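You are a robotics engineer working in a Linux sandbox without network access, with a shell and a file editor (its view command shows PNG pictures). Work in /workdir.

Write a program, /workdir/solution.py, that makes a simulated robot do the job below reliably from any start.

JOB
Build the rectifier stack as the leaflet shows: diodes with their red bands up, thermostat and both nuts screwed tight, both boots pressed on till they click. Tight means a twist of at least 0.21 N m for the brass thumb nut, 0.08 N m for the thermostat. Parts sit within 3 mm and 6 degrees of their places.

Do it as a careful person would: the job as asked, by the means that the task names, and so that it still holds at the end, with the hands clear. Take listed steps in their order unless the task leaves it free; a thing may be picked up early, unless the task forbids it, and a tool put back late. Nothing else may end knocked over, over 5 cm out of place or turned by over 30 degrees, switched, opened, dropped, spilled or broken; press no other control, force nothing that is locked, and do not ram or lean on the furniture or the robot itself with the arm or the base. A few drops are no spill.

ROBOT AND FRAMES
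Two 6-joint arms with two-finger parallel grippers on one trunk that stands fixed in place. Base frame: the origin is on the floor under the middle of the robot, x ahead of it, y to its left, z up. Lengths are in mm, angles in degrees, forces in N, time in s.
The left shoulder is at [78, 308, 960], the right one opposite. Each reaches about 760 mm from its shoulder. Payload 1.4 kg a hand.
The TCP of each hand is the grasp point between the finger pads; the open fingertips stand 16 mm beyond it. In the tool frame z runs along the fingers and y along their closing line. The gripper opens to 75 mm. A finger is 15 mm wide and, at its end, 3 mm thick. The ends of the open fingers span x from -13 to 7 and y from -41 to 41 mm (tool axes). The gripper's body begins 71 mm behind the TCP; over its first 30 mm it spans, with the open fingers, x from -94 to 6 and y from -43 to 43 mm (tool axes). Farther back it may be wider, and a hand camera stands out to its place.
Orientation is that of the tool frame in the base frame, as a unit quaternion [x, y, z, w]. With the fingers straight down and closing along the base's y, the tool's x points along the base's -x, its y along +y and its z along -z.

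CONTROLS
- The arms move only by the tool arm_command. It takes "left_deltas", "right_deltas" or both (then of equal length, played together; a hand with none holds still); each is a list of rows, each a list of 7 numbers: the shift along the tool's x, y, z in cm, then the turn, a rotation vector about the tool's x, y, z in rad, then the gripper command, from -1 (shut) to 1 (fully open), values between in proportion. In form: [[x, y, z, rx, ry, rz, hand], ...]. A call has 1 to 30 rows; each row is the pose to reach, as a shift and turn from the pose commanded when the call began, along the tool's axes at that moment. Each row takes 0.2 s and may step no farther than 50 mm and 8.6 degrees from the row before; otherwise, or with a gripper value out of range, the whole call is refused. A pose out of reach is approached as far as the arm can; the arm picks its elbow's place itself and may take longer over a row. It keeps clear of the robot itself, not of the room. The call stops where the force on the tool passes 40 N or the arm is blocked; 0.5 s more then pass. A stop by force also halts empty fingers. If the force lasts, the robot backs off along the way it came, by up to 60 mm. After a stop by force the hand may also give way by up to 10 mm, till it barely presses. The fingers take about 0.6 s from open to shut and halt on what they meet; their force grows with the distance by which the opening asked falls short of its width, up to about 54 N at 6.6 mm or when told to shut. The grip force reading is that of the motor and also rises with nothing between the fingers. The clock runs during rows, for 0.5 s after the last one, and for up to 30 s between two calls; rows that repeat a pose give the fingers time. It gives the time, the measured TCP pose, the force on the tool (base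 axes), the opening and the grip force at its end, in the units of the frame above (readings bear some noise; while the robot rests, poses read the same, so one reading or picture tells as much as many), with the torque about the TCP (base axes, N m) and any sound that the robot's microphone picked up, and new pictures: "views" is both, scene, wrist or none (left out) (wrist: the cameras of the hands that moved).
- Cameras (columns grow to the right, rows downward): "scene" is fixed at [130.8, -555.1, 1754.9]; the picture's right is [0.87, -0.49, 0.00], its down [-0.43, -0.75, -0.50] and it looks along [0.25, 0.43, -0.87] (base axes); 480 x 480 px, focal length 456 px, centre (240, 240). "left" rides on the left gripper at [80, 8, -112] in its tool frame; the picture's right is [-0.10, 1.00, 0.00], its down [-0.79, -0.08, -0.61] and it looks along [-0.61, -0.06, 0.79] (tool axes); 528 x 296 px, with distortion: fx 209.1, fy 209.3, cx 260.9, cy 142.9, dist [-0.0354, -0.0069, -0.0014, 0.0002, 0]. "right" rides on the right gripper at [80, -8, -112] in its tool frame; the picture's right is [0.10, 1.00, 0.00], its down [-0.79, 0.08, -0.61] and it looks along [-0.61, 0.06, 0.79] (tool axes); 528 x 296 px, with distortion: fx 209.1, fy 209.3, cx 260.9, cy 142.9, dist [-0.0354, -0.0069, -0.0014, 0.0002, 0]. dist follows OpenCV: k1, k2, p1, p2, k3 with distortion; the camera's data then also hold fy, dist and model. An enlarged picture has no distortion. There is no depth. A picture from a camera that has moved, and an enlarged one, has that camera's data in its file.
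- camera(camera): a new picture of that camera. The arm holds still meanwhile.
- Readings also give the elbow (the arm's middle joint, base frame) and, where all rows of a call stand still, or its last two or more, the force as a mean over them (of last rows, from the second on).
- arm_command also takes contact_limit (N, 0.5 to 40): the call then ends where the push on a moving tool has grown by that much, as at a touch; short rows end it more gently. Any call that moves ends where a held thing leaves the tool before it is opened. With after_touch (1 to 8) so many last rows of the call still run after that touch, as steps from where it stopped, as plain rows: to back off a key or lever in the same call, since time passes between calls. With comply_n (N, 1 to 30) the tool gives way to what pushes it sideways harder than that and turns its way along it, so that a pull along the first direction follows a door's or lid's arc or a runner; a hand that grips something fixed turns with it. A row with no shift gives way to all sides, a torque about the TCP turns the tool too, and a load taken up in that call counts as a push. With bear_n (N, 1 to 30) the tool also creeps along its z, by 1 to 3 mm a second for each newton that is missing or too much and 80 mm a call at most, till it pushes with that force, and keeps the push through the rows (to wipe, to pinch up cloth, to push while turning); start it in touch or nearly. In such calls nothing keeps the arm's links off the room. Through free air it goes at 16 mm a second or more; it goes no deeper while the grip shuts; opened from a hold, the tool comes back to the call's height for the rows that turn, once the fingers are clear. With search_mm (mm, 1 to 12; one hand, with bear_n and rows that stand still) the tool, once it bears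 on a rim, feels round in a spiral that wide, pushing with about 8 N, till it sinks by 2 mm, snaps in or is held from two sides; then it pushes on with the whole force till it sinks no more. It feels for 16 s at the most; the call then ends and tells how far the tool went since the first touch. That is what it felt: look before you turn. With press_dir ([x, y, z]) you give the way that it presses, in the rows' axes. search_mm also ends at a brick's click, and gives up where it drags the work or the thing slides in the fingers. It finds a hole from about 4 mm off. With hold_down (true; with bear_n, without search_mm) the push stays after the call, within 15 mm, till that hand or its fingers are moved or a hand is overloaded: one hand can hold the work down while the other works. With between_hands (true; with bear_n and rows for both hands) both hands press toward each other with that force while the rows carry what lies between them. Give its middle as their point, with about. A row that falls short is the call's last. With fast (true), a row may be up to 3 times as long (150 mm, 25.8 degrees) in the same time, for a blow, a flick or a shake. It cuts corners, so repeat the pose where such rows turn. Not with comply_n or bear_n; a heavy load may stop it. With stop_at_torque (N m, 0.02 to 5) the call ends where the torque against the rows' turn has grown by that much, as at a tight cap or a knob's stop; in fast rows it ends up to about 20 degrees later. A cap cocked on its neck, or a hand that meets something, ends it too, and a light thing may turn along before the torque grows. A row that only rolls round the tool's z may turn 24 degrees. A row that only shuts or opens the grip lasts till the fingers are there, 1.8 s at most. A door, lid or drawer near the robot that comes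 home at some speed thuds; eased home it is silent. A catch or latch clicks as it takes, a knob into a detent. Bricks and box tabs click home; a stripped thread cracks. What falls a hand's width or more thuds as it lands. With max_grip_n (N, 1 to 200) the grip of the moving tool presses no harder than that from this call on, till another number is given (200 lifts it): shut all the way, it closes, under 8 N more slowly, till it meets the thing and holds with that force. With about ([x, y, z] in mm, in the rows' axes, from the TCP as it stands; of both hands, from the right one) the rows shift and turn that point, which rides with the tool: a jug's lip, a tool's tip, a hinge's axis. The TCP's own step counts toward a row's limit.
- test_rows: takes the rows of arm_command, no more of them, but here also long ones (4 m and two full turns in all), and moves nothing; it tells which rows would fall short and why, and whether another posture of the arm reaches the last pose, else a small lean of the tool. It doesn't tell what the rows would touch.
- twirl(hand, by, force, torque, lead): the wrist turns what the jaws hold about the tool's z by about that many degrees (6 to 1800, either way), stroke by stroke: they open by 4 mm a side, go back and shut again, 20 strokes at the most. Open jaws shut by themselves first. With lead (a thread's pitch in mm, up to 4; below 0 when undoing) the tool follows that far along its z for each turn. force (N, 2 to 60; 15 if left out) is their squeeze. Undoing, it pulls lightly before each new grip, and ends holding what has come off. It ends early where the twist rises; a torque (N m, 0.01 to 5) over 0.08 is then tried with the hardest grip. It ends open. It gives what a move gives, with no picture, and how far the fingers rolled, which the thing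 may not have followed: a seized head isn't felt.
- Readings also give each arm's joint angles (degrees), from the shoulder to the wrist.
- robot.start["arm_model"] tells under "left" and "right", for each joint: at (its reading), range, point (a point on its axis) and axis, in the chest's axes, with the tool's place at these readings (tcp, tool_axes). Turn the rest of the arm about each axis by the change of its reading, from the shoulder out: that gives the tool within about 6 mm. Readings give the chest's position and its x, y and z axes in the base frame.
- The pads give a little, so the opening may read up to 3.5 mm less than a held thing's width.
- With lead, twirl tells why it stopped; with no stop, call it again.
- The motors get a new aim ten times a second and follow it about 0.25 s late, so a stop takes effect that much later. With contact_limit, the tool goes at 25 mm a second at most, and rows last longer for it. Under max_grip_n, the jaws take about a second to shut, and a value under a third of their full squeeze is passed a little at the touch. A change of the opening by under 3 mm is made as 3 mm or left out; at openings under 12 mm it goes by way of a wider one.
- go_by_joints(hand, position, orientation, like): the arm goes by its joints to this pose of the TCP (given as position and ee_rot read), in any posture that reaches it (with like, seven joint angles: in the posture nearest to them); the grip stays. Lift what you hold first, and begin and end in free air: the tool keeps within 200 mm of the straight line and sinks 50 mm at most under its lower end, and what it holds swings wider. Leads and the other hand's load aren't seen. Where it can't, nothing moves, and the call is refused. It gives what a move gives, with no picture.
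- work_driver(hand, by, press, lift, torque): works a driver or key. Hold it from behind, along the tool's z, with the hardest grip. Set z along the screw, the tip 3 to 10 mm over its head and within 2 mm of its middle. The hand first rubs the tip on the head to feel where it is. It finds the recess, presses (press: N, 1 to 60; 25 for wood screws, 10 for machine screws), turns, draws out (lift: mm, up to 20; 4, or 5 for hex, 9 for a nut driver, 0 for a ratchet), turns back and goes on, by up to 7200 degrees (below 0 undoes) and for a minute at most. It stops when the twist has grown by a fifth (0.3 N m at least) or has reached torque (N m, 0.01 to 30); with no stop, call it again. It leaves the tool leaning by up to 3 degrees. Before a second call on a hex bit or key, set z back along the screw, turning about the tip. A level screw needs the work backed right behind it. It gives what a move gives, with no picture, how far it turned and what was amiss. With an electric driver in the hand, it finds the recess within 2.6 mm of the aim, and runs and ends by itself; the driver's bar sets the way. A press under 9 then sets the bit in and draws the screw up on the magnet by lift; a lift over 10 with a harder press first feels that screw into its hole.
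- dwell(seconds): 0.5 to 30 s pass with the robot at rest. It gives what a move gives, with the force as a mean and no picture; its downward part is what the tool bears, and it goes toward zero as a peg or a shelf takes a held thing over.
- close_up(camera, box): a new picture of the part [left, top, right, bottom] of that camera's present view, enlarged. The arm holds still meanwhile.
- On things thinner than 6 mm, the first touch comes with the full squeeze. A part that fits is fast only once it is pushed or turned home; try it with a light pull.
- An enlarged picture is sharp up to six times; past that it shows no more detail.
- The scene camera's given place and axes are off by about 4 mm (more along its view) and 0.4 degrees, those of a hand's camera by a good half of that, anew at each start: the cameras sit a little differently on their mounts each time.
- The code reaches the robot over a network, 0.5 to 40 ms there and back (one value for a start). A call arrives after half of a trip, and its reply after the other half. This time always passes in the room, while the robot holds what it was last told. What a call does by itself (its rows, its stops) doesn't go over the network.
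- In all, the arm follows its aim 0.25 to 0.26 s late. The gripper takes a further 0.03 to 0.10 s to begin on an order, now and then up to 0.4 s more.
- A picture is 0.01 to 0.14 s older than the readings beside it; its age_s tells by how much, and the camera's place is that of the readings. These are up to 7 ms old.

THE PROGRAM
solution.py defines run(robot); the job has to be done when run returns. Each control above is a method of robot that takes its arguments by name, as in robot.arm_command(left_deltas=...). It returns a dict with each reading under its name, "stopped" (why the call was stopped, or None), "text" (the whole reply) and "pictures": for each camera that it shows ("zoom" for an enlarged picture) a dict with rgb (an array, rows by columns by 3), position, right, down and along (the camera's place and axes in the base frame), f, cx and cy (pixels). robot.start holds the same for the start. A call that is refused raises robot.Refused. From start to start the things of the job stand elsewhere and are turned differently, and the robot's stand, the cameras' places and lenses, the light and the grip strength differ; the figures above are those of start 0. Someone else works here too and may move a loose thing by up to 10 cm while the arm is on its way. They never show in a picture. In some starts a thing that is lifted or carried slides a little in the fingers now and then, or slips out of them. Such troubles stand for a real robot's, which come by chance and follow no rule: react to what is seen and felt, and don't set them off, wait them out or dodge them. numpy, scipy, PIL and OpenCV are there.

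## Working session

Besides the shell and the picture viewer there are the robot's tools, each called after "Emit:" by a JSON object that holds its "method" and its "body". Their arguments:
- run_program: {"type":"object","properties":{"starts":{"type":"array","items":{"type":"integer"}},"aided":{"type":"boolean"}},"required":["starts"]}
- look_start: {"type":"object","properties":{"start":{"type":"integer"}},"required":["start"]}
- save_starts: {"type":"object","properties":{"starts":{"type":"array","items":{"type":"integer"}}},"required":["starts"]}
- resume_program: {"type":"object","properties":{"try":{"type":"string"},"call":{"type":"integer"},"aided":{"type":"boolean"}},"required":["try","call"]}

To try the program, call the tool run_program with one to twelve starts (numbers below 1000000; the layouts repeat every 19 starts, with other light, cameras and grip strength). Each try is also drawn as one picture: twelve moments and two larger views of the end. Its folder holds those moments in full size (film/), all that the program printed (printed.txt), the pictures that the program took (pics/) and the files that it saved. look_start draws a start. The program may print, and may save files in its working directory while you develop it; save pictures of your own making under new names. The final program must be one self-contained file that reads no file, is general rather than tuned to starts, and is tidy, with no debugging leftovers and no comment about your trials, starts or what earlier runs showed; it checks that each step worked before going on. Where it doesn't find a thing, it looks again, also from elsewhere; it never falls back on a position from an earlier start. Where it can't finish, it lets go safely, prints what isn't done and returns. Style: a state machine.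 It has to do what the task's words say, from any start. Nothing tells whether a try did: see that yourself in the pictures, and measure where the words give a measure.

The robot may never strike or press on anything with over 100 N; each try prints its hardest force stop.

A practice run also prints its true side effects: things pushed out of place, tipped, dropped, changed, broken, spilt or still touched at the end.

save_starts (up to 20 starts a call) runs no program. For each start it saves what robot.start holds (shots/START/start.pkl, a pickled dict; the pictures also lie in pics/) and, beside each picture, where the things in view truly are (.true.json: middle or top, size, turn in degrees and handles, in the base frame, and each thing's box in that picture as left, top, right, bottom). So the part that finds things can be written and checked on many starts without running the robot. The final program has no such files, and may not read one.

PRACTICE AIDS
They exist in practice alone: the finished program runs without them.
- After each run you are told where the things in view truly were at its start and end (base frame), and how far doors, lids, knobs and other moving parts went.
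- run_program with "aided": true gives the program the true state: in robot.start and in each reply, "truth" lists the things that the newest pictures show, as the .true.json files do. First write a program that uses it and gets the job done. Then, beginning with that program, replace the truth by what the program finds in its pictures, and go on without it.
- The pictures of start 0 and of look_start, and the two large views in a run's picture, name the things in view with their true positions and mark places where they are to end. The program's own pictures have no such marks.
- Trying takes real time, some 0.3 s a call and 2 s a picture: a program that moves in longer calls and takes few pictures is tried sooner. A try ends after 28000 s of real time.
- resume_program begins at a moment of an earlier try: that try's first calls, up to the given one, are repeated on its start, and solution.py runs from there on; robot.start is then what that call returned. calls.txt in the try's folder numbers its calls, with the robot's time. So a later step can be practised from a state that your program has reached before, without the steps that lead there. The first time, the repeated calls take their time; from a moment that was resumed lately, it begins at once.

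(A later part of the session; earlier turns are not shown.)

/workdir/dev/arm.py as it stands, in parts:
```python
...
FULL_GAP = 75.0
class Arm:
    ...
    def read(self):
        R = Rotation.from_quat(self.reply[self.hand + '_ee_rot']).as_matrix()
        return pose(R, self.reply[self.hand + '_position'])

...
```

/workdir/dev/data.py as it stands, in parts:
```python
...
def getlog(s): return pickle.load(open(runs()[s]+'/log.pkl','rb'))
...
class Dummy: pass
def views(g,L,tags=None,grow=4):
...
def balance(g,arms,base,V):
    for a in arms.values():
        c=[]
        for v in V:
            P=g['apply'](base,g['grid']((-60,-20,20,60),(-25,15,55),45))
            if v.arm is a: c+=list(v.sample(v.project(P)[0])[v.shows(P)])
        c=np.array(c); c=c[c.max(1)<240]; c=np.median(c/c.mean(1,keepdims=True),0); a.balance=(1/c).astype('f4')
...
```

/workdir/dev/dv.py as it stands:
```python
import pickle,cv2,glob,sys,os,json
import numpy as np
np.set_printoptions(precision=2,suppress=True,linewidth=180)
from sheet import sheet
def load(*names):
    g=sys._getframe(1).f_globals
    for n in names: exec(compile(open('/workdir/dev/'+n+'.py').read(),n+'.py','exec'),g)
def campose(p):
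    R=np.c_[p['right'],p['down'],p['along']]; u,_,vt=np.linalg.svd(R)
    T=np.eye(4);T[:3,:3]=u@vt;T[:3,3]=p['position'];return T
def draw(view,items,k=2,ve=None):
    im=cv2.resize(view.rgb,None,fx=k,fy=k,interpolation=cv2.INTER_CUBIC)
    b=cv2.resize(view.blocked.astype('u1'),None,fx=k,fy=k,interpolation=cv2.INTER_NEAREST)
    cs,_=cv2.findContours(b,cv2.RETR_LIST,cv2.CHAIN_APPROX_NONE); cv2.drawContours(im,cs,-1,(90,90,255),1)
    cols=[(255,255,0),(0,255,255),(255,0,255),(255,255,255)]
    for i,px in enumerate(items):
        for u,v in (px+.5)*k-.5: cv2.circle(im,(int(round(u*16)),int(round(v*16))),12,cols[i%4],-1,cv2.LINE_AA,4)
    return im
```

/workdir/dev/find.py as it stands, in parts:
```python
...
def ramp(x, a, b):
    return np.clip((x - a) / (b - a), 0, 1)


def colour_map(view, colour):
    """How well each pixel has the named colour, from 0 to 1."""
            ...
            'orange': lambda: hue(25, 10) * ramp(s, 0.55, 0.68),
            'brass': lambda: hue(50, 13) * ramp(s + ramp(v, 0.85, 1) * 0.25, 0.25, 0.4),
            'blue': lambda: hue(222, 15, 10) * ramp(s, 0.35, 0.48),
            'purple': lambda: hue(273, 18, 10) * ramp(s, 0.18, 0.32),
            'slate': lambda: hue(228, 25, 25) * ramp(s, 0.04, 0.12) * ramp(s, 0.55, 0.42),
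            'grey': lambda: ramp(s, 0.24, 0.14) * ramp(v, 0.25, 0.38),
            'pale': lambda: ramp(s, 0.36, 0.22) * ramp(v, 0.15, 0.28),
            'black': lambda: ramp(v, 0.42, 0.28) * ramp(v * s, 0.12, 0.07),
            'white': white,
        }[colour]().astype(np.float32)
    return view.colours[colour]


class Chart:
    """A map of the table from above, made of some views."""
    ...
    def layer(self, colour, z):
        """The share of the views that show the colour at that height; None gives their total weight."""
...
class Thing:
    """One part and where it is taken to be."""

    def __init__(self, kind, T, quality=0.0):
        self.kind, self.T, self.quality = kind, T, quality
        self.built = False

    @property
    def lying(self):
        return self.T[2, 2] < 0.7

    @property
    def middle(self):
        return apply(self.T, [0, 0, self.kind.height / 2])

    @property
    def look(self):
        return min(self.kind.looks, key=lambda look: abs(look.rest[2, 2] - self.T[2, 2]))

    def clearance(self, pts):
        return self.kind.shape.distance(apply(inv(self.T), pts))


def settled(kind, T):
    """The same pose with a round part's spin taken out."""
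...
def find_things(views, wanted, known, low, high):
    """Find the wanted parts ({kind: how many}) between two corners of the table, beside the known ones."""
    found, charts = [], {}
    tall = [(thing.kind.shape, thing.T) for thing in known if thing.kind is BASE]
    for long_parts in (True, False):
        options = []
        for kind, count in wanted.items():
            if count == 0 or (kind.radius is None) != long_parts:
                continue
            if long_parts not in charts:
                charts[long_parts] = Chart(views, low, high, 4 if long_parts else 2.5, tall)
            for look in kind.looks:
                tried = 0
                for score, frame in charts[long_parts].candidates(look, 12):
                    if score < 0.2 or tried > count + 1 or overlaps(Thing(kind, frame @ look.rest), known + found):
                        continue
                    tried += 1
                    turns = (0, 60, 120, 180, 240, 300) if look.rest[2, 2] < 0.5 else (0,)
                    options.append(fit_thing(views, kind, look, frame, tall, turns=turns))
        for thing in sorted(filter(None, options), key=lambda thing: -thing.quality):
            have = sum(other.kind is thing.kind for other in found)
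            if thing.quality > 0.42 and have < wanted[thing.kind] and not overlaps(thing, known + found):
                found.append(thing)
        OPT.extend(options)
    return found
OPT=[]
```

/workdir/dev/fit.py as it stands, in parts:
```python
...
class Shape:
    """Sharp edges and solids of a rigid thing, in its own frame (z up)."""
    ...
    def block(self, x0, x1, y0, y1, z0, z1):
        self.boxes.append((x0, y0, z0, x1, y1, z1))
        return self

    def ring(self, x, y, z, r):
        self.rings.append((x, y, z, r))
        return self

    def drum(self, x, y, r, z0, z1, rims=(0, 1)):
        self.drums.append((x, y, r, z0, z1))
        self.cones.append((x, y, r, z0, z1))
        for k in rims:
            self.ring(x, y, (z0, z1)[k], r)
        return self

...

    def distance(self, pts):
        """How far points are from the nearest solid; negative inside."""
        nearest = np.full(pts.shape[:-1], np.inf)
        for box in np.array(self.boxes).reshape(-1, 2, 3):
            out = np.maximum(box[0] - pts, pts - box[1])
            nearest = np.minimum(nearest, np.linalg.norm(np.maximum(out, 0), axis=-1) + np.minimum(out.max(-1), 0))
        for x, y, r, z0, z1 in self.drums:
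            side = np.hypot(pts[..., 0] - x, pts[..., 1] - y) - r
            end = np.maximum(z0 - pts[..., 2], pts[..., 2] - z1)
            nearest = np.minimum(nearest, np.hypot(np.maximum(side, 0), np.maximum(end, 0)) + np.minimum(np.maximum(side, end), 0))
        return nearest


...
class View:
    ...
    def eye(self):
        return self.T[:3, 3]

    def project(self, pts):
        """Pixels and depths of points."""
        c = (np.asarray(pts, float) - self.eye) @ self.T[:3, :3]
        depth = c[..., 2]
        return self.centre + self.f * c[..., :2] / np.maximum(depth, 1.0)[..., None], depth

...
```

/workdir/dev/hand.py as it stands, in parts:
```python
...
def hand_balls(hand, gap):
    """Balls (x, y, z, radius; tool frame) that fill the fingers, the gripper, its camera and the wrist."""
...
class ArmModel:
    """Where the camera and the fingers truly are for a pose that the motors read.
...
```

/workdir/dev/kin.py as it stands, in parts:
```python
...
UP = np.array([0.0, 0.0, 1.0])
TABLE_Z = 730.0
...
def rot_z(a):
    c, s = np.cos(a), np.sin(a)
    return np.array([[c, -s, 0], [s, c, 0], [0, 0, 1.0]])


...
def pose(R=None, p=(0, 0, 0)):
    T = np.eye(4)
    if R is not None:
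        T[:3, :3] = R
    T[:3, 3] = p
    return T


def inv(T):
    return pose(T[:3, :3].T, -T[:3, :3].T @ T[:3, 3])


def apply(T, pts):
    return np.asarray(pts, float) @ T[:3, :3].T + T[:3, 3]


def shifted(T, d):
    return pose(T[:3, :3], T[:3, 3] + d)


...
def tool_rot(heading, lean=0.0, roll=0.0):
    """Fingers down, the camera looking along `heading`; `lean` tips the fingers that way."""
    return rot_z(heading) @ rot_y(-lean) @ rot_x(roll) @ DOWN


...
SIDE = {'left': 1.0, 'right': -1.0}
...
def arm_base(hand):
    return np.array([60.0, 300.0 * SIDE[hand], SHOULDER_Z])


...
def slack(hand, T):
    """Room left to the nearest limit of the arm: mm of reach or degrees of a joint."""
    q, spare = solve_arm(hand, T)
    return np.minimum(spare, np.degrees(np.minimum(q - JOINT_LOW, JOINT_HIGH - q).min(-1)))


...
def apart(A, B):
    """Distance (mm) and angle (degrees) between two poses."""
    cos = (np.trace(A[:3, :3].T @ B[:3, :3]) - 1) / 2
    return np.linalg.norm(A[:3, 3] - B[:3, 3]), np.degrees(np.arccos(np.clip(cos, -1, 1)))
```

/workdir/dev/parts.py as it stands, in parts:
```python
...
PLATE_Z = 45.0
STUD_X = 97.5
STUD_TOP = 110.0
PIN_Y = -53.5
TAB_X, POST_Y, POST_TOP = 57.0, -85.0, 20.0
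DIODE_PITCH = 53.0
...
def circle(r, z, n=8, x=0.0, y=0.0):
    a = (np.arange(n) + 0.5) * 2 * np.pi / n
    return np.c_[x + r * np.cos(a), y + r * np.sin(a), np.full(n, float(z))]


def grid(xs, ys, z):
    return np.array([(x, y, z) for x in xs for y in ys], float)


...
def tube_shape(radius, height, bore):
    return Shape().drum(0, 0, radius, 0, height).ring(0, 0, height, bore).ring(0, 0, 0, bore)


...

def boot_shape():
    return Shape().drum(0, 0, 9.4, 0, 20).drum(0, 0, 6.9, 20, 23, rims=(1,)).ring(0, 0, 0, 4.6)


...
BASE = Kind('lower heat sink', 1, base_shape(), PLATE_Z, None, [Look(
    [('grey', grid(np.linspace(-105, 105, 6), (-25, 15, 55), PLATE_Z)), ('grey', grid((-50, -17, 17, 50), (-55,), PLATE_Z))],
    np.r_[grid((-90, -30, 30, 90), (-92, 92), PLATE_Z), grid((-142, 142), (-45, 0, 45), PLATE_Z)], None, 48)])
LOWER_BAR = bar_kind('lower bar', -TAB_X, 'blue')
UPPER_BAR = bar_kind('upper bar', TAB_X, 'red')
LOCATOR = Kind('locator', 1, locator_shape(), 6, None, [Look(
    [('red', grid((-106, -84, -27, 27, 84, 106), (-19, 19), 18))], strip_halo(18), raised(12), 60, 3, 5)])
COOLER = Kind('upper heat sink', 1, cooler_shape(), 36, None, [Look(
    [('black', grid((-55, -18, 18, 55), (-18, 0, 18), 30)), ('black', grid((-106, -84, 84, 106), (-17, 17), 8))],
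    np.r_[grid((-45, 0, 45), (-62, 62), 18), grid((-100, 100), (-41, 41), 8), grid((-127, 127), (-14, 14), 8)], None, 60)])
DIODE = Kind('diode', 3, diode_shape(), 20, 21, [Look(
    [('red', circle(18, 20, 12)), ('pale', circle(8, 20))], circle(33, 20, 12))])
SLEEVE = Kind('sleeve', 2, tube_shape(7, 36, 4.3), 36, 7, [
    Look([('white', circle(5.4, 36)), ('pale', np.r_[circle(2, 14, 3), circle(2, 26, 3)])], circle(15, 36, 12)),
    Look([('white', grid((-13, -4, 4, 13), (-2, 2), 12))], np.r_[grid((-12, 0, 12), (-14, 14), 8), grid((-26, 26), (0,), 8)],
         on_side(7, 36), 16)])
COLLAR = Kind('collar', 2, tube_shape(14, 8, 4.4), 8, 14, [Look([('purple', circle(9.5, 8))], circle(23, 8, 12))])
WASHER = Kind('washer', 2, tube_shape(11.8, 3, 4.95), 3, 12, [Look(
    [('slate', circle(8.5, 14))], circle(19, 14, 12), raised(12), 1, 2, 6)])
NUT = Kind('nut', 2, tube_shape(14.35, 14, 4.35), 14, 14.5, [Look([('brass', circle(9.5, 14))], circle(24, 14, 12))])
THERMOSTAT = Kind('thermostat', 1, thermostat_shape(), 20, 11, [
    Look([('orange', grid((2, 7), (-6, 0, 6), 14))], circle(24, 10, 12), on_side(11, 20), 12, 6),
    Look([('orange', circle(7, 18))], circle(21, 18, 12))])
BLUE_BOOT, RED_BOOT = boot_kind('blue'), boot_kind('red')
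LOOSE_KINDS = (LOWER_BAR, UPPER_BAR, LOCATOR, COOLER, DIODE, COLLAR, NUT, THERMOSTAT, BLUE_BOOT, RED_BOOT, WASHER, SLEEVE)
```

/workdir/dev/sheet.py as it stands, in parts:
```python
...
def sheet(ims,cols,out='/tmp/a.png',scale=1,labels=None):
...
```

View /tmp/a.png

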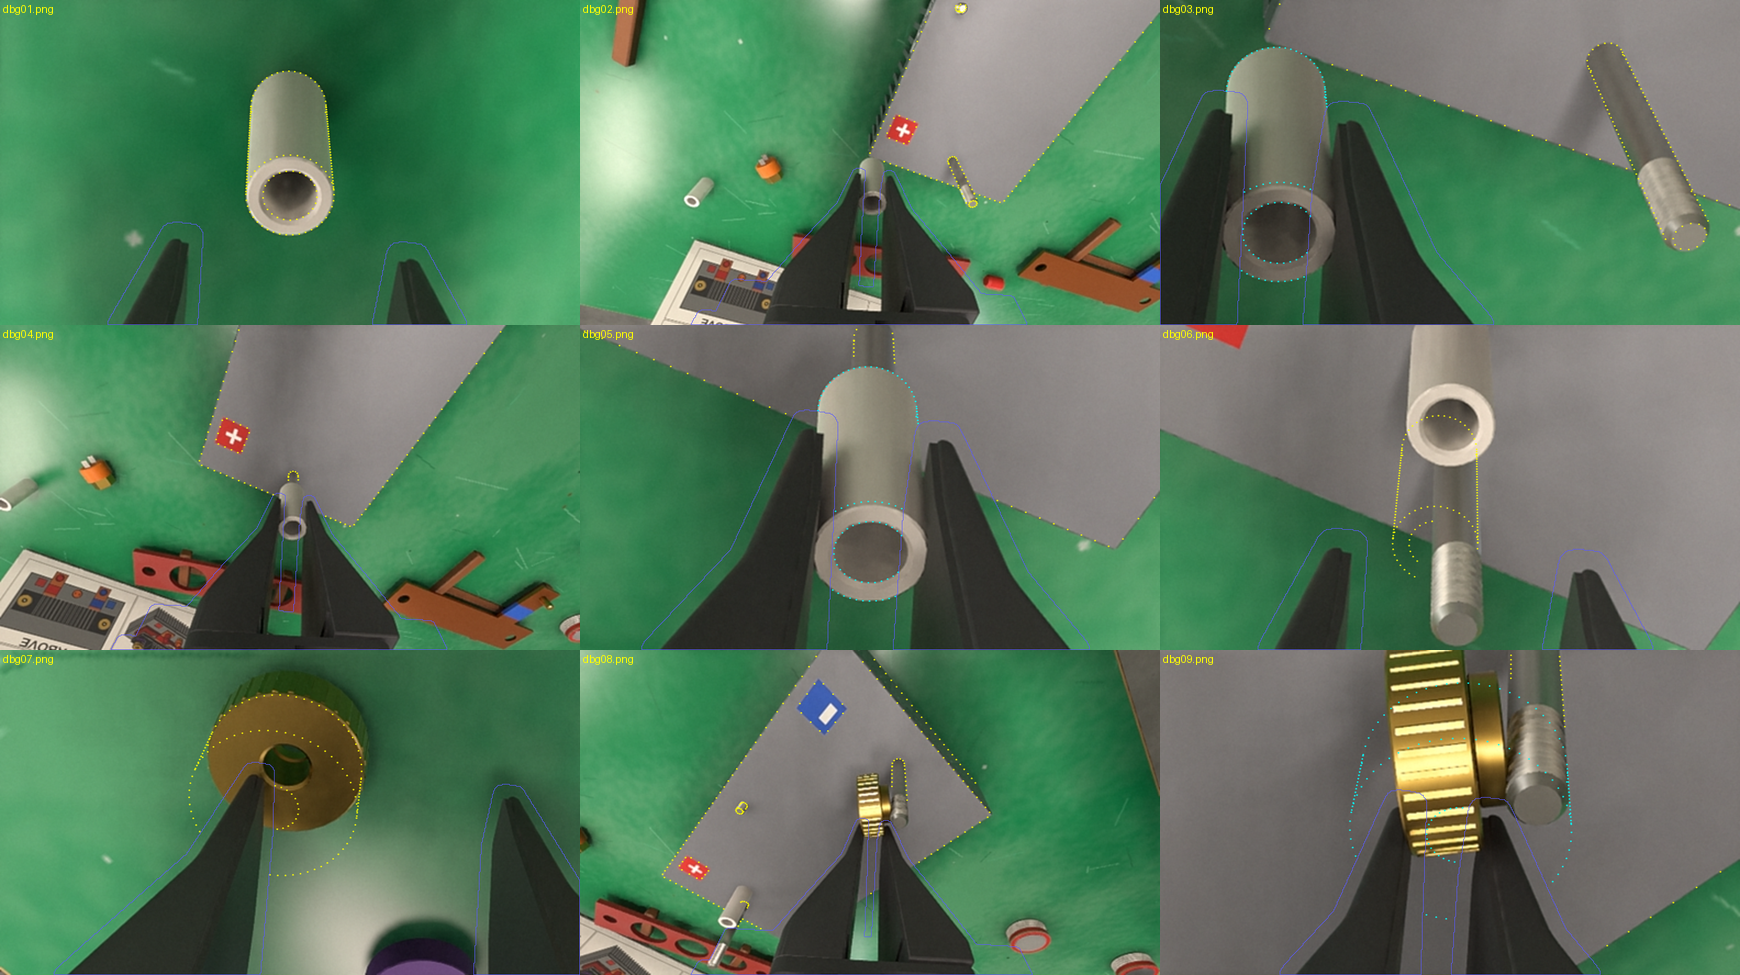

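```bash
cd /workdir/dev; python3 - <<'E'
s=open('parts.py').read()
s=s.replace('''def boot_shape():''','''def nut_shape():
    return Shape().drum(0, 0, 14.4, 4, 14).drum(0, 0, 9, 0, 4, rims=(0,)).ring(0, 0, 14, 4.35).ring(0, 0, 0, 4.35)


def boot_shape():''').replace("tube_shape(14.35, 14, 4.35)","nut_shape()")
open('parts.py','w').write(s)
s=open('fit.py').read()
s=s.replace('''    def distance(self, pts):''','''    def hulls(self):
        """The corners of each solid."""
        boxes = [[(x, y, z) for x in b[0::3] for y in b[1::3] for z in b[2::3]] for b in self.boxes]
        drums = [np.r_[circle(r, z0, 10, x, y), circle(r, z1, 10, x, y)] for x, y, r, z0, z1 in self.drums]
        return [np.array(hull, float) for hull in boxes + drums]

    def distance(self, pts):''')
open('fit.py','w').write(s)
s=open('find.py').read()
s=s.replace("        OPT.extend(options)\n","").replace("OPT=[]\n","")
s=s.replace('''    def clearance(self, pts):''','''    @property
    def corners(self):
        return apply(self.T, np.vstack(self.kind.shape.hulls()))

    def clearance(self, pts):''')
open('find.py','w').write(s)
s=open('kin.py').read()
s=s.replace('''def shifted(T, d):
    return pose(T[:3, :3], T[:3, 3] + d)''','''def apply_all(poses, pts):
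    return np.asarray(pts, float) @ np.swapaxes(poses[..., :3, :3], -1, -2) + poses[..., None, :3, 3]


def shifted(T, d):
    T = T.copy()
    T[..., :3, 3] += d
    return T''')
open('kin.py','w').write(s)
E
cat > plan.py <<'E'

# ------------------------------------------------------------------ grasps

HOVER = 38.0
PAD_END = np.array([[6.5, 0, 16], [-5.5, 0, 16]])


class Grip:
    """A family of grasps of one width: tool poses in the part's frame, and their costs."""

    def __init__(self, width, room, poses, costs=0.0, carries=True):
        self.width, self.opening, self.carries = width, min(width + 2 * room, FULL_GAP), carries
        self.poses = np.array(poses)
        self.costs = np.broadcast_to(costs, len(self.poses))


def round_grip(radius, z, depth):
    """Across a round part at height z, from all round in a plane through its axis."""
    turns = [tool_rot(0, a) for a in np.radians(np.arange(-180, 180, 5))]
    return Grip(2 * radius, 7, [pose(R, (0, 0, z) - R @ (0.5, 0, depth)) for R in turns])


def pinch(x, y, floor, heading, lean):
    """The pose with the lowest corner of the fingertips over a point and at the height `floor`."""
    R = tool_rot(np.radians(heading), np.radians(lean))
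    contact = R @ (0.5 + 4.5 * np.clip(lean / 25, -1, 1), 0, 16)
    return pose(R, (x - contact[0], y - contact[1], floor - (PAD_END @ R.T)[:, 2].min()))


def flat_grip(radius, floor):
    return Grip(2 * radius, 6, [pinch(0, 0, floor, 0, lean) for lean in range(-20, 60, 5)])


def spread_grip(width, room, places, floor, leans, cost, carries=True):
    """Pinches at (x, y, heading, cost) with each of the leans."""
    poses = [pinch(x, y, floor, heading, lean) for x, y, heading, _ in places for lean in leans]
    return Grip(width, room, poses, np.repeat([cost + place[3] for place in places], len(leans)), carries)


def strip_grips(middle, floor, free, headings):
    """Across a long part: near its middle to carry it, farther out only to drag it."""
    near = [(middle + dx, 0, h, (1.5 * dx / free) ** 2) for dx in np.linspace(-free, free, 5) for h in headings]
    far = [(x, 0, h, 0) for x in (-104, -85, -55, -30, 30, 55, 85, 104) for h in headings]
    return [spread_grip(54, 7, near, floor, range(-20, 55, 5), 0), spread_grip(54, 7, far, floor, range(0, 55, 5), 1, False)]


def bar_grips(x):
    tab = [(x, y, h, -y / 20) for y in (-40, -55) for h in (90, -90)]
    return strip_grips(0.15 * x, 0.6, 14, (0, 180)) + [spread_grip(30, 6, tab, 0.6, range(0, 55, 5), 4)]


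GRIPS = {
    LOWER_BAR: bar_grips(-TAB_X),
    UPPER_BAR: bar_grips(TAB_X),
    LOCATOR: strip_grips(0, 1, 40, (0,)) + [
        spread_grip(11, 9, [(s * DIODE_PITCH / 2, 0, 90, 0) for s in (-1, 1)], 0.6, range(20, 65, 5), 4)],
    COOLER: strip_grips(0, 3, 16, (0,))[:1] + [
        spread_grip(54, 7, [(x, 0, 0, 0) for x in (-104, -85, -55, -30)], 2, range(0, 60, 5), 1, False),
        spread_grip(33, 2.3, [(0, y, 90, -y / 10) for y in (0, -8)], 24, range(20, 70, 5), 4),
        spread_grip(33, 2.3, [(x, -20, 90, 0) for x in (-40, 0, 40)], 25, range(20, 70, 5), 4, False)],
    DIODE: [round_grip(21, 14.5, 12)],
    SLEEVE: [round_grip(7, 27, 13)],
    COLLAR: [flat_grip(14, 1.5)],
    WASHER: [flat_grip(11.8, 0.4)],
    NUT: [round_grip(14.4, 9.5, 12)],
    THERMOSTAT: [round_grip(11, 14.6, 12)],
    BLUE_BOOT: [round_grip(9.4, 12, 11)],
    RED_BOOT: [round_grip(9.4, 12, 11)],
}


def spins(kind):
    """The turns about a part's own axis that leave it the same."""
    count = 24 if kind.radius else 2 if kind in (LOCATOR, COOLER) else 1
    return np.array([pose(rot_z(2 * np.pi * k / count)) for k in range(count)])


# ---------------------------------------------------------------- the table

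MAP_LOW, MAP_HIGH, MAP_CELL = np.array([140.0, -860.0]), np.array([900.0, 860.0]), 4.0
PLATFORM = Shape().block(-400, 140, -457, 457, 0, 888)


class Scene:
    """The known parts, and a map of how far each place is from anything else on the mat."""

    def __init__(self):
        self.things, self.open_mat = [], None

    def of(self, kind):
        return [thing for thing in self.things if thing.kind is kind]

    @property
    def base(self):
        return self.of(BASE)[0]

    def others(self, *skip):
        return [(thing.kind.shape, thing.T) for thing in self.things if thing not in skip]

    def map_mat(self, views):
        masks = [view.blocked for view in views]
        for view in views:
            cover = view.blocked.astype(np.uint8)
            for thing in self.things:
                for hull in thing.kind.shape.hulls():
                    px, depth = view.project(apply(thing.T, hull))
                    if depth.min() > 30:
                        outline = cv2.convexHull(np.clip(px, -4000, 4000).round().astype(np.int32))
                        cv2.fillConvexPoly(cover, outline, 1)
                        cv2.polylines(cover, [outline], True, 1, int(10 * view.f / depth.mean()) + 1)
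            view.blocked = cover > 0
        chart = Chart(views, MAP_LOW, MAP_HIGH, MAP_CELL)
        seen = chart.layer(None, 8) > 0.004
        taken = seen & (chart.layer('green', 8) < 0.3)
        for view, mask in zip(views, masks):
            view.blocked = mask
        cells = np.stack(np.meshgrid(*(MAP_LOW[k] + MAP_CELL * np.arange(chart.size[k]) for k in (0, 1))), -1)
        for thing in self.things:
            if thing.kind is not BASE:
                under = thing.clearance(np.concatenate([cells, np.full(taken.shape + (1,), thing.middle[2])], -1)) < 12
                taken |= under & ~seen & (thing.corners[:, 2].max() - thing.kind.height > TABLE_Z + (22 if thing.kind in (LOWER_BAR, UPPER_BAR) else 6))
        taken[[0, -1]], taken[:, [0, -1]] = True, True
        self.open_mat = MAP_CELL * cv2.distanceTransform((~taken).astype(np.uint8), cv2.DIST_L2, 5)

    def mat_room(self, pts):
        j, i = np.moveaxis(np.round((pts[..., :2] - MAP_LOW) / MAP_CELL).astype(int), -1, 0)
        return self.open_mat[np.clip(i, 0, len(self.open_mat) - 1), np.clip(j, 0, self.open_mat.shape[1] - 1)]

    def clearance(self, pts, radii, skip, far=12.0):
        """How far balls are from the table, the robot's platform and the parts, up to `far`."""
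        radii = np.broadcast_to(radii, pts.shape[:-1])
        room = np.minimum(pts[..., 2] - radii - TABLE_Z, far)
        near = pts[..., 0] - radii < 140 + far
        room[near] = np.minimum(room[near], PLATFORM.distance(pts[near]) - radii[near])
        for things, top in (([self.base], STUD_TOP), ([t for t in self.things if t.kind is not BASE], None)):
            things = [thing for thing in things if thing not in skip]
            top = TABLE_Z + top if top else max([thing.corners[:, 2].max() for thing in things], default=0)
            low = pts[..., 2] - radii < top + far
            p, r, least = pts[low], radii[low], room[low]
            for thing in things:
                corners = thing.corners
                a, b = corners.min(0) - far, corners.max(0) + far
                near = np.flatnonzero((p[:, 0] + r > a[0]) & (p[:, 0] - r < b[0]) & (p[:, 1] + r > a[1]) & (p[:, 1] - r < b[1]))
                least[near] = np.minimum(least[near], thing.clearance(p[near]) - r[near])
            room[low] = least
        return room

    def floor_room(self, pts, skip):
        """How far places on the table are from the parts and from anything else."""
        room = self.mat_room(pts)
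        for thing in self.things:
            if thing not in skip and not thing.built:
                at = np.concatenate([pts[..., :2], np.full(pts.shape[:-1] + (1,), thing.middle[2])], -1)
                room = np.minimum(room, thing.clearance(at))
        return room

    def hand_cost(self, arm, tools, opening, skip, lift=HOVER):
        """What speaks against the hand being at each of the tool poses; infinite where it can't be."""
        cost = np.full(tools.shape[:-2], np.inf)
        ok = (tools[..., 2, 2] < -0.35) & (np.abs(tools[..., 2, 1]) < 0.4)
        spare = np.minimum(arm.model.slack(tools[ok]), arm.model.slack(shifted(tools[ok], lift * UP)))
        ok[ok] = spare > 1
        T, spare = tools[ok], spare[spare > 1]
        balls = hand_balls(arm.hand, opening)
        tips = balls[:, 2] > 0
        rooms = np.zeros((len(T), 3))
        for k in range(0, len(T), 3000):
            pts = apply_all(T[k:k + 3000], balls[:, :3])
            room = self.clearance(pts, balls[:, 3], skip)
            low = np.where(pts[:, tips, 2] < TABLE_Z + 14, self.mat_room(pts[:, tips]), 12)
            rooms[k:k + 3000] = np.c_[room[:, tips].min(1), room[:, ~tips].min(1), low.min(1)]
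            rooms[k:k + 3000, 2] = np.minimum(rooms[k:k + 3000, 2] + 2, self.clearance(pts[:, tips] + 5 * UP, balls[tips, 3], skip).min(1))
        lean = np.degrees(np.arccos(-T[:, 2, 2]))
        cost[ok] = np.where((rooms[:, 0] > -0.6) & (rooms[:, 1] > 2.5), 0, np.inf) + (lean / 28) ** 2 + 10 * T[:, 2, 1] ** 2 \
            + 3 * ramp(spare, 16, 0) ** 2 + 0.3 * ramp(spare, 50, 0) + 3 * ramp(rooms[:, 1], 10, 2) ** 2 + 4 * ramp(rooms[:, 2], 5, 0)
        return cost


# -------------------------------------------------------------- planning


class Move:
    """One grasp and carry: with which arm and grip, from which tool pose, and where the part goes."""

    def __init__(self, arm, grip, tool, target, purpose, cost):
        self.arm, self.grip, self.tool, self.target, self.purpose, self.cost = arm, grip, tool, target, purpose, cost


def footprint(kind):
    """Points that cover a part as seen from above."""
    if kind.radius:
        return np.vstack(kind.shape.hulls())
    return np.vstack([grid(np.arange(b[0], b[3] + 1, (b[3] - b[0]) / np.ceil((b[3] - b[0]) / 12)),
                           np.linspace(b[1], b[4], int((b[4] - b[1]) / 12) + 2), 0) for b in kind.shape.boxes])


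def postures(kind):
    """The ways in which a part is put down on the table, about the origin."""
    if kind.radius is None:
        return [pose(rot_z(a)) for a in np.arange(24 // len(spins(kind))) * np.pi / 12]
    lying = [look.rest for look in kind.looks if look.rest[2, 2] < 0.5]
    return [np.eye(4)] + [pose(rot_z(a)) @ rest for rest in lying for a in np.arange(8) * np.pi / 4]


def relay_poses(scene, thing, keep_clear=()):
    """Free places, well spread, where the part can be put down for a new grasp, and their costs."""
    kind = thing.kind
    step = 20 if kind.radius else 25
    spots = grid(np.arange(230, 640, step), np.arange(-560, 561, step), TABLE_Z)
    room = scene.floor_room(spots, [thing])
    for other in keep_clear:
        room = np.minimum(room, other.clearance(spots + 10 * UP))
    poses, costs = [], []
    if kind.radius:
        chosen = []
        for k in np.argsort(-np.minimum(room, 70), kind='stable'):
            if room[k] > kind.radius + 22 and all(np.linalg.norm(spots[k] - spots[j]) > 75 for j in chosen):
                chosen.append(k)
        for k in chosen:
            poses += [shifted(T, spots[k]) for T in postures(kind)]
            costs += [ramp(room[k] - kind.radius, 50, 20)] * len(postures(kind))
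        return poses, costs
    spots = spots[room > 36]
    for T in postures(kind):
        fit = scene.floor_room(apply(T, footprint(kind)) + spots[:, None], [thing]).min(1)
        chosen = []
        for k in np.argsort(-fit):
            if fit[k] > 10 and all(np.linalg.norm(spots[k] - spots[j]) > 70 for j in chosen):
                chosen.append(k)
        poses += [shifted(T, spots[k]) for k in chosen]
        costs += [1.5 * ramp(fit[k], 30, 10) for k in chosen]
    return poses, costs


def drag_poses(scene, thing):
    """Where a long part gets to when it is slid straight over free table."""
    pts = apply(thing.T, footprint(thing.kind))
    poses = []
    for a in np.radians(np.arange(90, 271, 15)):
        for distance in range(10, 130, 10):
            shift = distance * np.array([np.cos(a), np.sin(a), 0])
            fresh = thing.clearance(pts + shift) > 14
            if (scene.floor_room(pts + shift, [thing])[fresh] < 4).any():
                break
            if distance % 20 == 0:
                poses.append(shifted(thing.T, shift))
    return poses


def fits_part(arm, kind, grip):
    """Which of the grasps keep the hand, but for its fingers' ends, off the part itself."""
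    balls = hand_balls(arm.hand, grip.opening)
    if grip.width < 54 and kind in (LOCATOR, COOLER):
        balls = balls[balls[:, 2] < -30]
    return (kind.shape.distance(apply_all(grip.poses, balls[:, :3])) - balls[:, 3]).min(1) > 1.5


def plan_move(scene, arms, thing, goal, lift=HOVER, keep_clear=(), banned=()):
    """The first move of the cheapest way to bring a part to the goal pose, or with no goal out of the way."""
    kind = thing.kind
    options = [(arm, grip) for arm in arms for grip in GRIPS[kind]]
    owner = [(arm, grip, G) for arm, grip in options for G in grip.poses]
    extra = np.concatenate([np.where(fits_part(arm, kind, grip), grip.costs, np.inf) for arm, grip in options])
    carries = np.array([grip.carries for _, grip, _ in owner])

    def costs(poses, rise=HOVER):
        """Cost by pose, grasp and spin."""
        frames = (np.array(poses)[:, None] @ spins(kind))[:, None]
        return np.concatenate([scene.hand_cost(arm, frames @ grip.poses[:, None], grip.opening, [thing], rise)
                               for arm, grip in options], 1)

    picks = costs([thing.T])[0] + extra[:, None]
    for g, s in np.argwhere(np.isfinite(picks)):
        tool = thing.T @ spins(kind)[s] @ owner[g][2]
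        picks[g, s] += 4 * sum(d < 12 and a < 14 for d, a in (apart(tool, T) for T in banned))
    pick = picks.min(1)

    def move(g, target, purpose, cost):
        arm, grip, G = owner[g]
        return Move(arm, grip, thing.T @ spins(kind)[picks[g].argmin()] @ G, target, purpose, cost)

    best = None
    if not np.isfinite(pick).any():
        return best
    if goal is not None:
        finish = np.where(carries, costs([goal], lift)[0].min(1) + np.where(extra > 3.9, 20, 0), np.inf)
        g = (pick + finish).argmin()
        if np.isfinite(pick[g] + finish[g]):
            best = move(g, goal, 'build', pick[g] + finish[g])
            if best.cost < 8:
                return best
    poses, prices = relay_poses(scene, thing, keep_clear)
    relays = len(poses)
    if kind.radius is None:
        poses += drag_poses(scene, thing)
    if not poses:
        return best
    table = costs(poses).min(2)
    prices = np.r_[prices, np.ones(len(poses) - relays)] + 4
    onward = np.zeros(len(poses))
    if goal is not None:
        rest = finish
        for _ in range(3):
            onward = (table + extra + rest).min(1)
            rest = np.minimum(finish, np.where(carries, (table + (prices + onward)[:, None])[:relays].min(0, initial=np.inf), np.inf))
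    reach = np.min([np.linalg.norm(np.array(poses)[:, :2, 3] - arm_base(arm.hand)[:2], axis=1) for arm in arms], 0)
    onward[relays:] = np.minimum(onward, reach / 5)[relays:]
    total = pick + table + (prices + onward)[:, None]
    total[:relays, ~carries] = np.inf
    p, g = np.unravel_index(total.argmin(), total.shape)
    if np.isfinite(total[p, g]) and (best is None or total[p, g] < best.cost):
        best = move(g, poses[p], 'relay' if p < relays else 'drag', total[p, g])
    return best


# ------------------------------------------------------------------ the job


def seat(x=0.0, y=0.0, z=0.0):
    return pose(None, (x, y, PLATE_Z + z))


def on_studs(kind, z):
    return [(kind, seat(side * STUD_X, 0, z)) for side in (-1, 1)]


STEPS = ([(THERMOSTAT, seat(0, PIN_Y))] + on_studs(SLEEVE, 0) + [(LOWER_BAR, seat()), (LOCATOR, seat(z=4))]
         + [(DIODE, seat(k * DIODE_PITCH, 0, 4)) for k in (0, -1, 1)] + [(UPPER_BAR, seat(z=24)), (COOLER, seat(z=28))]
         + on_studs(COLLAR, 36) + on_studs(WASHER, 44) + on_studs(NUT, 47)
         + [(BLUE_BOOT, seat(-TAB_X, POST_Y, 4)), (RED_BOOT, seat(TAB_X, POST_Y, 28))])


def entry_rise(kind, place):
    """How far above its place a part first meets what it goes over or into."""
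    if kind is THERMOSTAT:
        return 8.0
    if kind is DIODE:
        return 6.0
    if kind in (BLUE_BOOT, RED_BOOT):
        return POST_TOP - 4
    return STUD_TOP - place[2, 3]
E
cat > mkscene.py <<'E'
from data import *
load('kin','fit','parts','hand','arm','find','plan')
S=pickle.load(open('states.pkl','rb')); K={k.name:k for k in LOOSE_KINDS+(BASE,)}; ims=[]
for s in range(19):
    arms,base,V=views(globals(),getlog(s)); balance(globals(),arms,base,V)
    sc=Scene(); sc.things=[Thing(K[n],T) for n,T in S[s]['things']]
    sc.map_mat([v for v in V if v.tag in('near','far')]); S[s]['mat']=sc.open_mat
    pts=np.stack(list(np.meshgrid(MAP_LOW[0]+4*np.arange(sc.open_mat.shape[1]),MAP_LOW[1]+4*np.arange(sc.open_mat.shape[0])))+[0*sc.open_mat],-1)
    im=np.dstack([np.clip(sc.open_mat*8,0,90)+100*(sc.open_mat>0)]*3).astype('u1'); im[(sc.floor_room(pts,[])<=0)&(sc.open_mat>0)]=(255,80,0)
    ims.append(np.ascontiguousarray(im.transpose(1,0,2)[::-1,::-1]))
pickle.dump(S,open('states.pkl','wb')); sheet(ims,4,labels=range(19))
E
python3 mkscene.py
```

```text
(no output)
```

View /tmp/a.png

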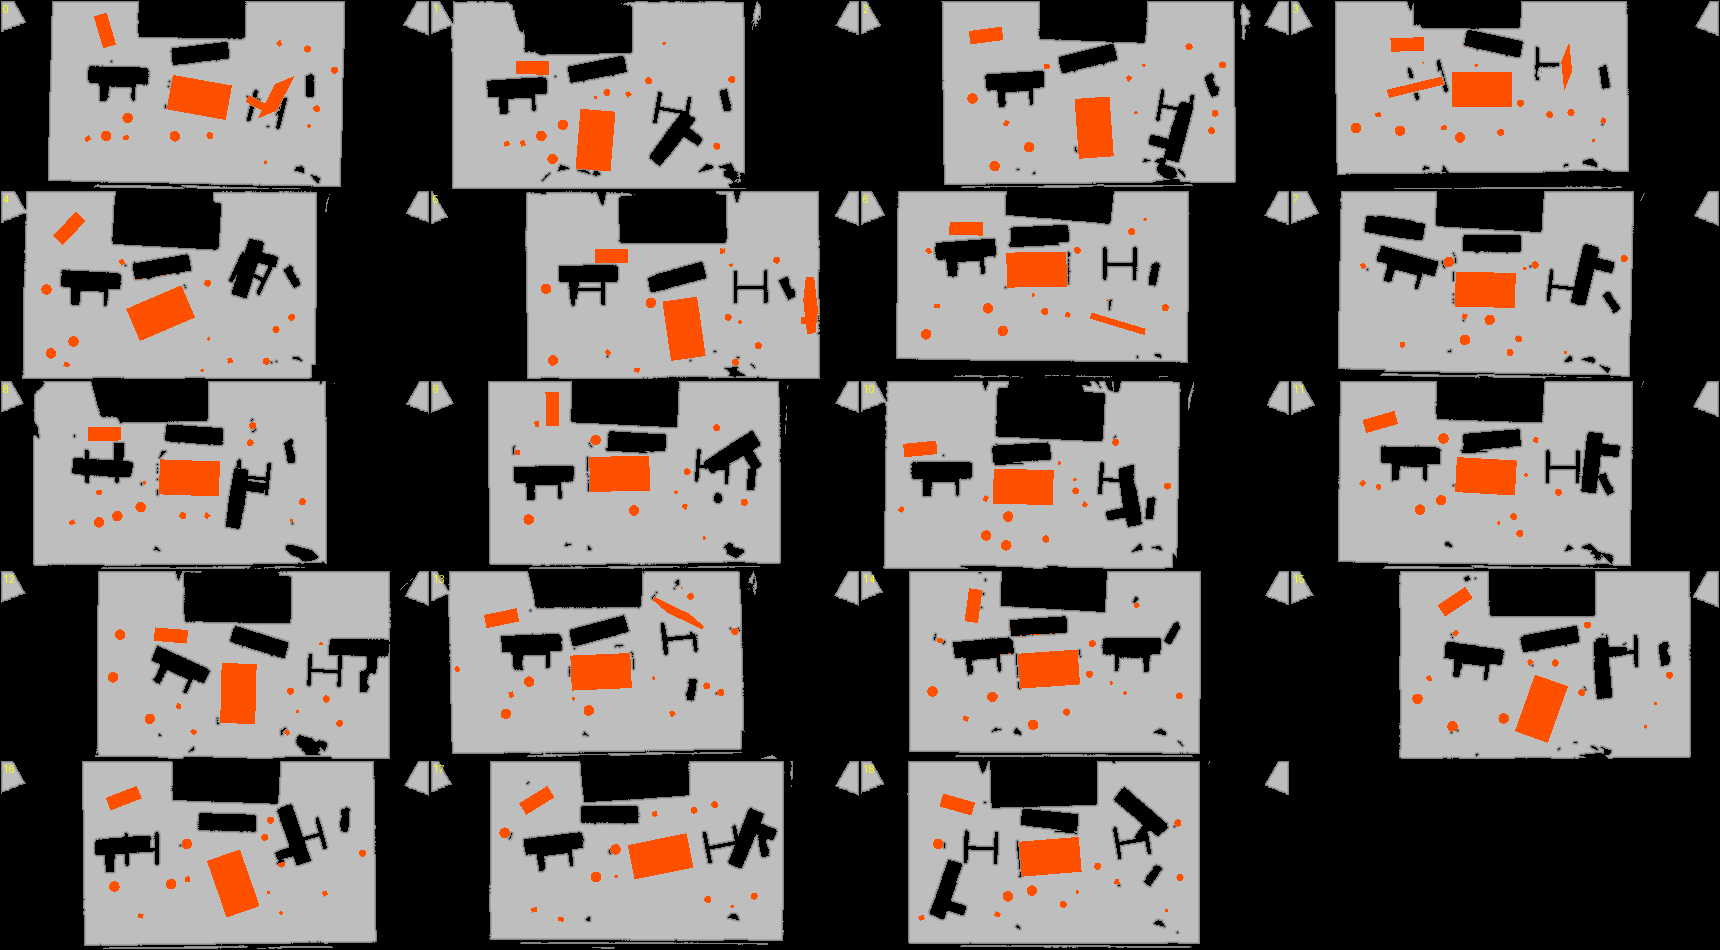

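```bash
cd /workdir/dev; python3 - <<'E'
s=open('find.py').read()
s=s.replace('''    def clearance(self, pts):''','''    def beside(self, pts):
        """How far points are from the part as seen from above."""
        if self.kind.radius:
            size = np.hypot(self.kind.radius, self.kind.height / 2) if self.lying else self.kind.radius
            return np.linalg.norm(pts[..., :2] - self.middle[:2], axis=-1) - size
        local = apply(inv(self.T), pts * (1, 1, 0) + self.T[2, 3] * UP)
        return self.kind.shape.distance(local * (1, 1, 0) + 2 * UP)

    def clearance(self, pts):''')
s=s.replace('''            'white': white,''','''            'mat': lambda: np.maximum(colour_map(view, 'green'), ramp(v, 0.62, 0.72) * ramp(s, 0.3, 0.2)),
            'white': white,''')
open('find.py','w').write(s)
s=open('plan.py').read()
a=s.index("        cells = np.stack(");b=s.index("        taken[[0, -1]]")
s=s[:a]+'''        cells = np.stack(np.meshgrid(*(MAP_LOW[k] + MAP_CELL * np.arange(chart.size[k]) for k in (0, 1)), 0), -1)[:, :, 0]
        for thing in self.things:
            if thing.kind in ON_RESTS and not thing.built:
                taken |= ~seen & (thing.beside(cells) < 8)
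'''+s[b:]
s=s.replace("chart.layer('green', 8)","chart.layer('mat', 8)").replace("PLATFORM = ","ON_RESTS = (LOWER_BAR, UPPER_BAR, LOCATOR, WASHER)\nPLATFORM = ")
s=s.replace('''                at = np.concatenate([pts[..., :2], np.full(pts.shape[:-1] + (1,), thing.middle[2])], -1)
                room = np.minimum(room, thing.clearance(at))''','''                room = np.minimum(room, thing.beside(pts))''')
s=s.replace("other.clearance(spots + 10 * UP)","other.beside(spots)").replace("fresh = thing.clearance(pts + shift) > 14","fresh = thing.beside(pts + shift) > 14")
open('plan.py','w').write(s)
E
python3 mkscene.py
cat > t_plan.py <<'E'
from data import *
import time
load('kin','fit','parts','hand','arm','find','plan')
S=pickle.load(open('states.pkl','rb')); K={k.name:k for k in LOOSE_KINDS+(BASE,)}
def world(s):
    sc=Scene(); sc.things=[Thing(K[n],T) for n,T in S[s]['things']]; sc.open_mat=S[s]['mat']; arms=[]
    for h in SIDE:
        a=Dummy(); a.hand=h; a.side=SIDE[h]; a.model=ArmModel(h); a.model.x=S[s]['x'][h]; a.model.fingers=S[s]['fingers'][h]@pose(None,(-.9,0,2.3)); arms.append(a)
    return sc,arms
def lean(T): return np.degrees(np.arccos(-T[2,2]))*np.sign(-T[2,0])
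def dry(sc,arms):
    out=[]
    for kind,place in STEPS:
        c=[t for t in sc.of(kind) if not t.built]
        if not c: out.append(kind.name+':missing'); continue
        goal=sc.base.T@place; t=min(c,key=lambda t:np.linalg.norm(t.T[:2,3]-goal[:2,3])); o=''
        for k in range(6):
            m=plan_move(sc,arms,t,goal,entry_rise(kind,place)+14)
            if m is None: o+='FAIL(r%d)'%min(np.linalg.norm(t.middle[:2]-arm_base(h)[:2]) for h in SIDE); break
            o+='%s%s%d%s '%(m.purpose[0],m.arm.hand[0].upper(),lean(m.tool),'' if m.grip.width in(54,2*kind.shape.drums[0][2] if kind.radius else 0) else 'w%d'%m.grip.width); t.T=settled(kind,m.target)
            if m.purpose=='build': break
        if o.count(' ')>1 or 'FAIL' in o or m.cost>6: out.append('%s:%s'%(''.join(w[:3] for w in kind.name.split()),o.strip()))
        t.T=goal; t.built=True
    return out
if __name__=='__main__':
  for s in map(int,sys.argv[1:]):
    sc,arms=world(s); t0=time.process_time(); print(s,' | '.join(dry(sc,arms)),'%.0fs'%(time.process_time()-t0),flush=True)
E
(python3 t_plan.py 0 1 2 3 4 > /tmp/o1 2>&1 &); python3 t_plan.py 5 6 7 8 9; sleep 10; cat /tmp/o1
```

```text
5 the:bR46 | lowbar:rL4 bR0 | uppbar:rR-3w30 bR0 | uppheasin:rL29w33 bR4 | bluboo:bL29 | redboo:rL0 bL45 12s
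6 sle:rR55 bL-14 | lowbar:rL26w30 bL45 | loc:FAIL(r673) | uppbar:dR10 FAIL(r209) | uppheasin:rL50w33 bL45 | was:rR-5 bL-10 | nut:rR0 bL14 | bluboo:rL49 bL40 | redboo:bL-30 17s
7 lowbar:rL46 bL-4 | loc:FAIL(r668) | uppbar:rR4 bL-10 | uppheasin:rL54w33 bL-4 | was:bR39 | nut:bR40 | bluboo:rL30 bR45 | redboo:rL0 bR45 15s
8 loc:FAIL(r651) | uppheasin:rL35w33 bL-4 | was:rR-4 bL0 | nut:rR45 bL0 | bluboo:bL-30 | redboo:bL-29 5s
9 the:bR49 | loc:FAIL(r646) | uppbar:rR21 bL14 | uppheasin:dL34 bL34 | was:rR0 bL0 | nut:bL49 10s
0 the:rR41 bL50 | lowbar:rL10w30 bL-4 | loc:FAIL(r665) | uppheasin:dL34 bL49 | was:rR4 bL10 | nut:bR45 9s
1 sle:bR55 | uppbar:rL10 bL0 | uppheasin:rL29w33 bL0 | bluboo:bL-24 5s
2 the:bR50 | loc:rR40w11 bR0 | uppbar:rR4 bR4 | uppheasin:rL50w33 bR4 | bluboo:rL0 bR45 | redboo:rL25 bR45 11s
3 lowbar:rL-8 bL-4 | loc:FAIL(r705) | uppbar:bR52 | uppheasin:rL45w33 bL-10 | was:rR-19 bL0 6s
4 the:rR-16 bL50 | uppbar:rR23 bL0 | uppheasin:dL60w33 rL40w33 bL0 | col:bL49 | was:rR0 bL0 | bluboo:rL0 bL-30 | redboo:rL20 bL45 15s
```

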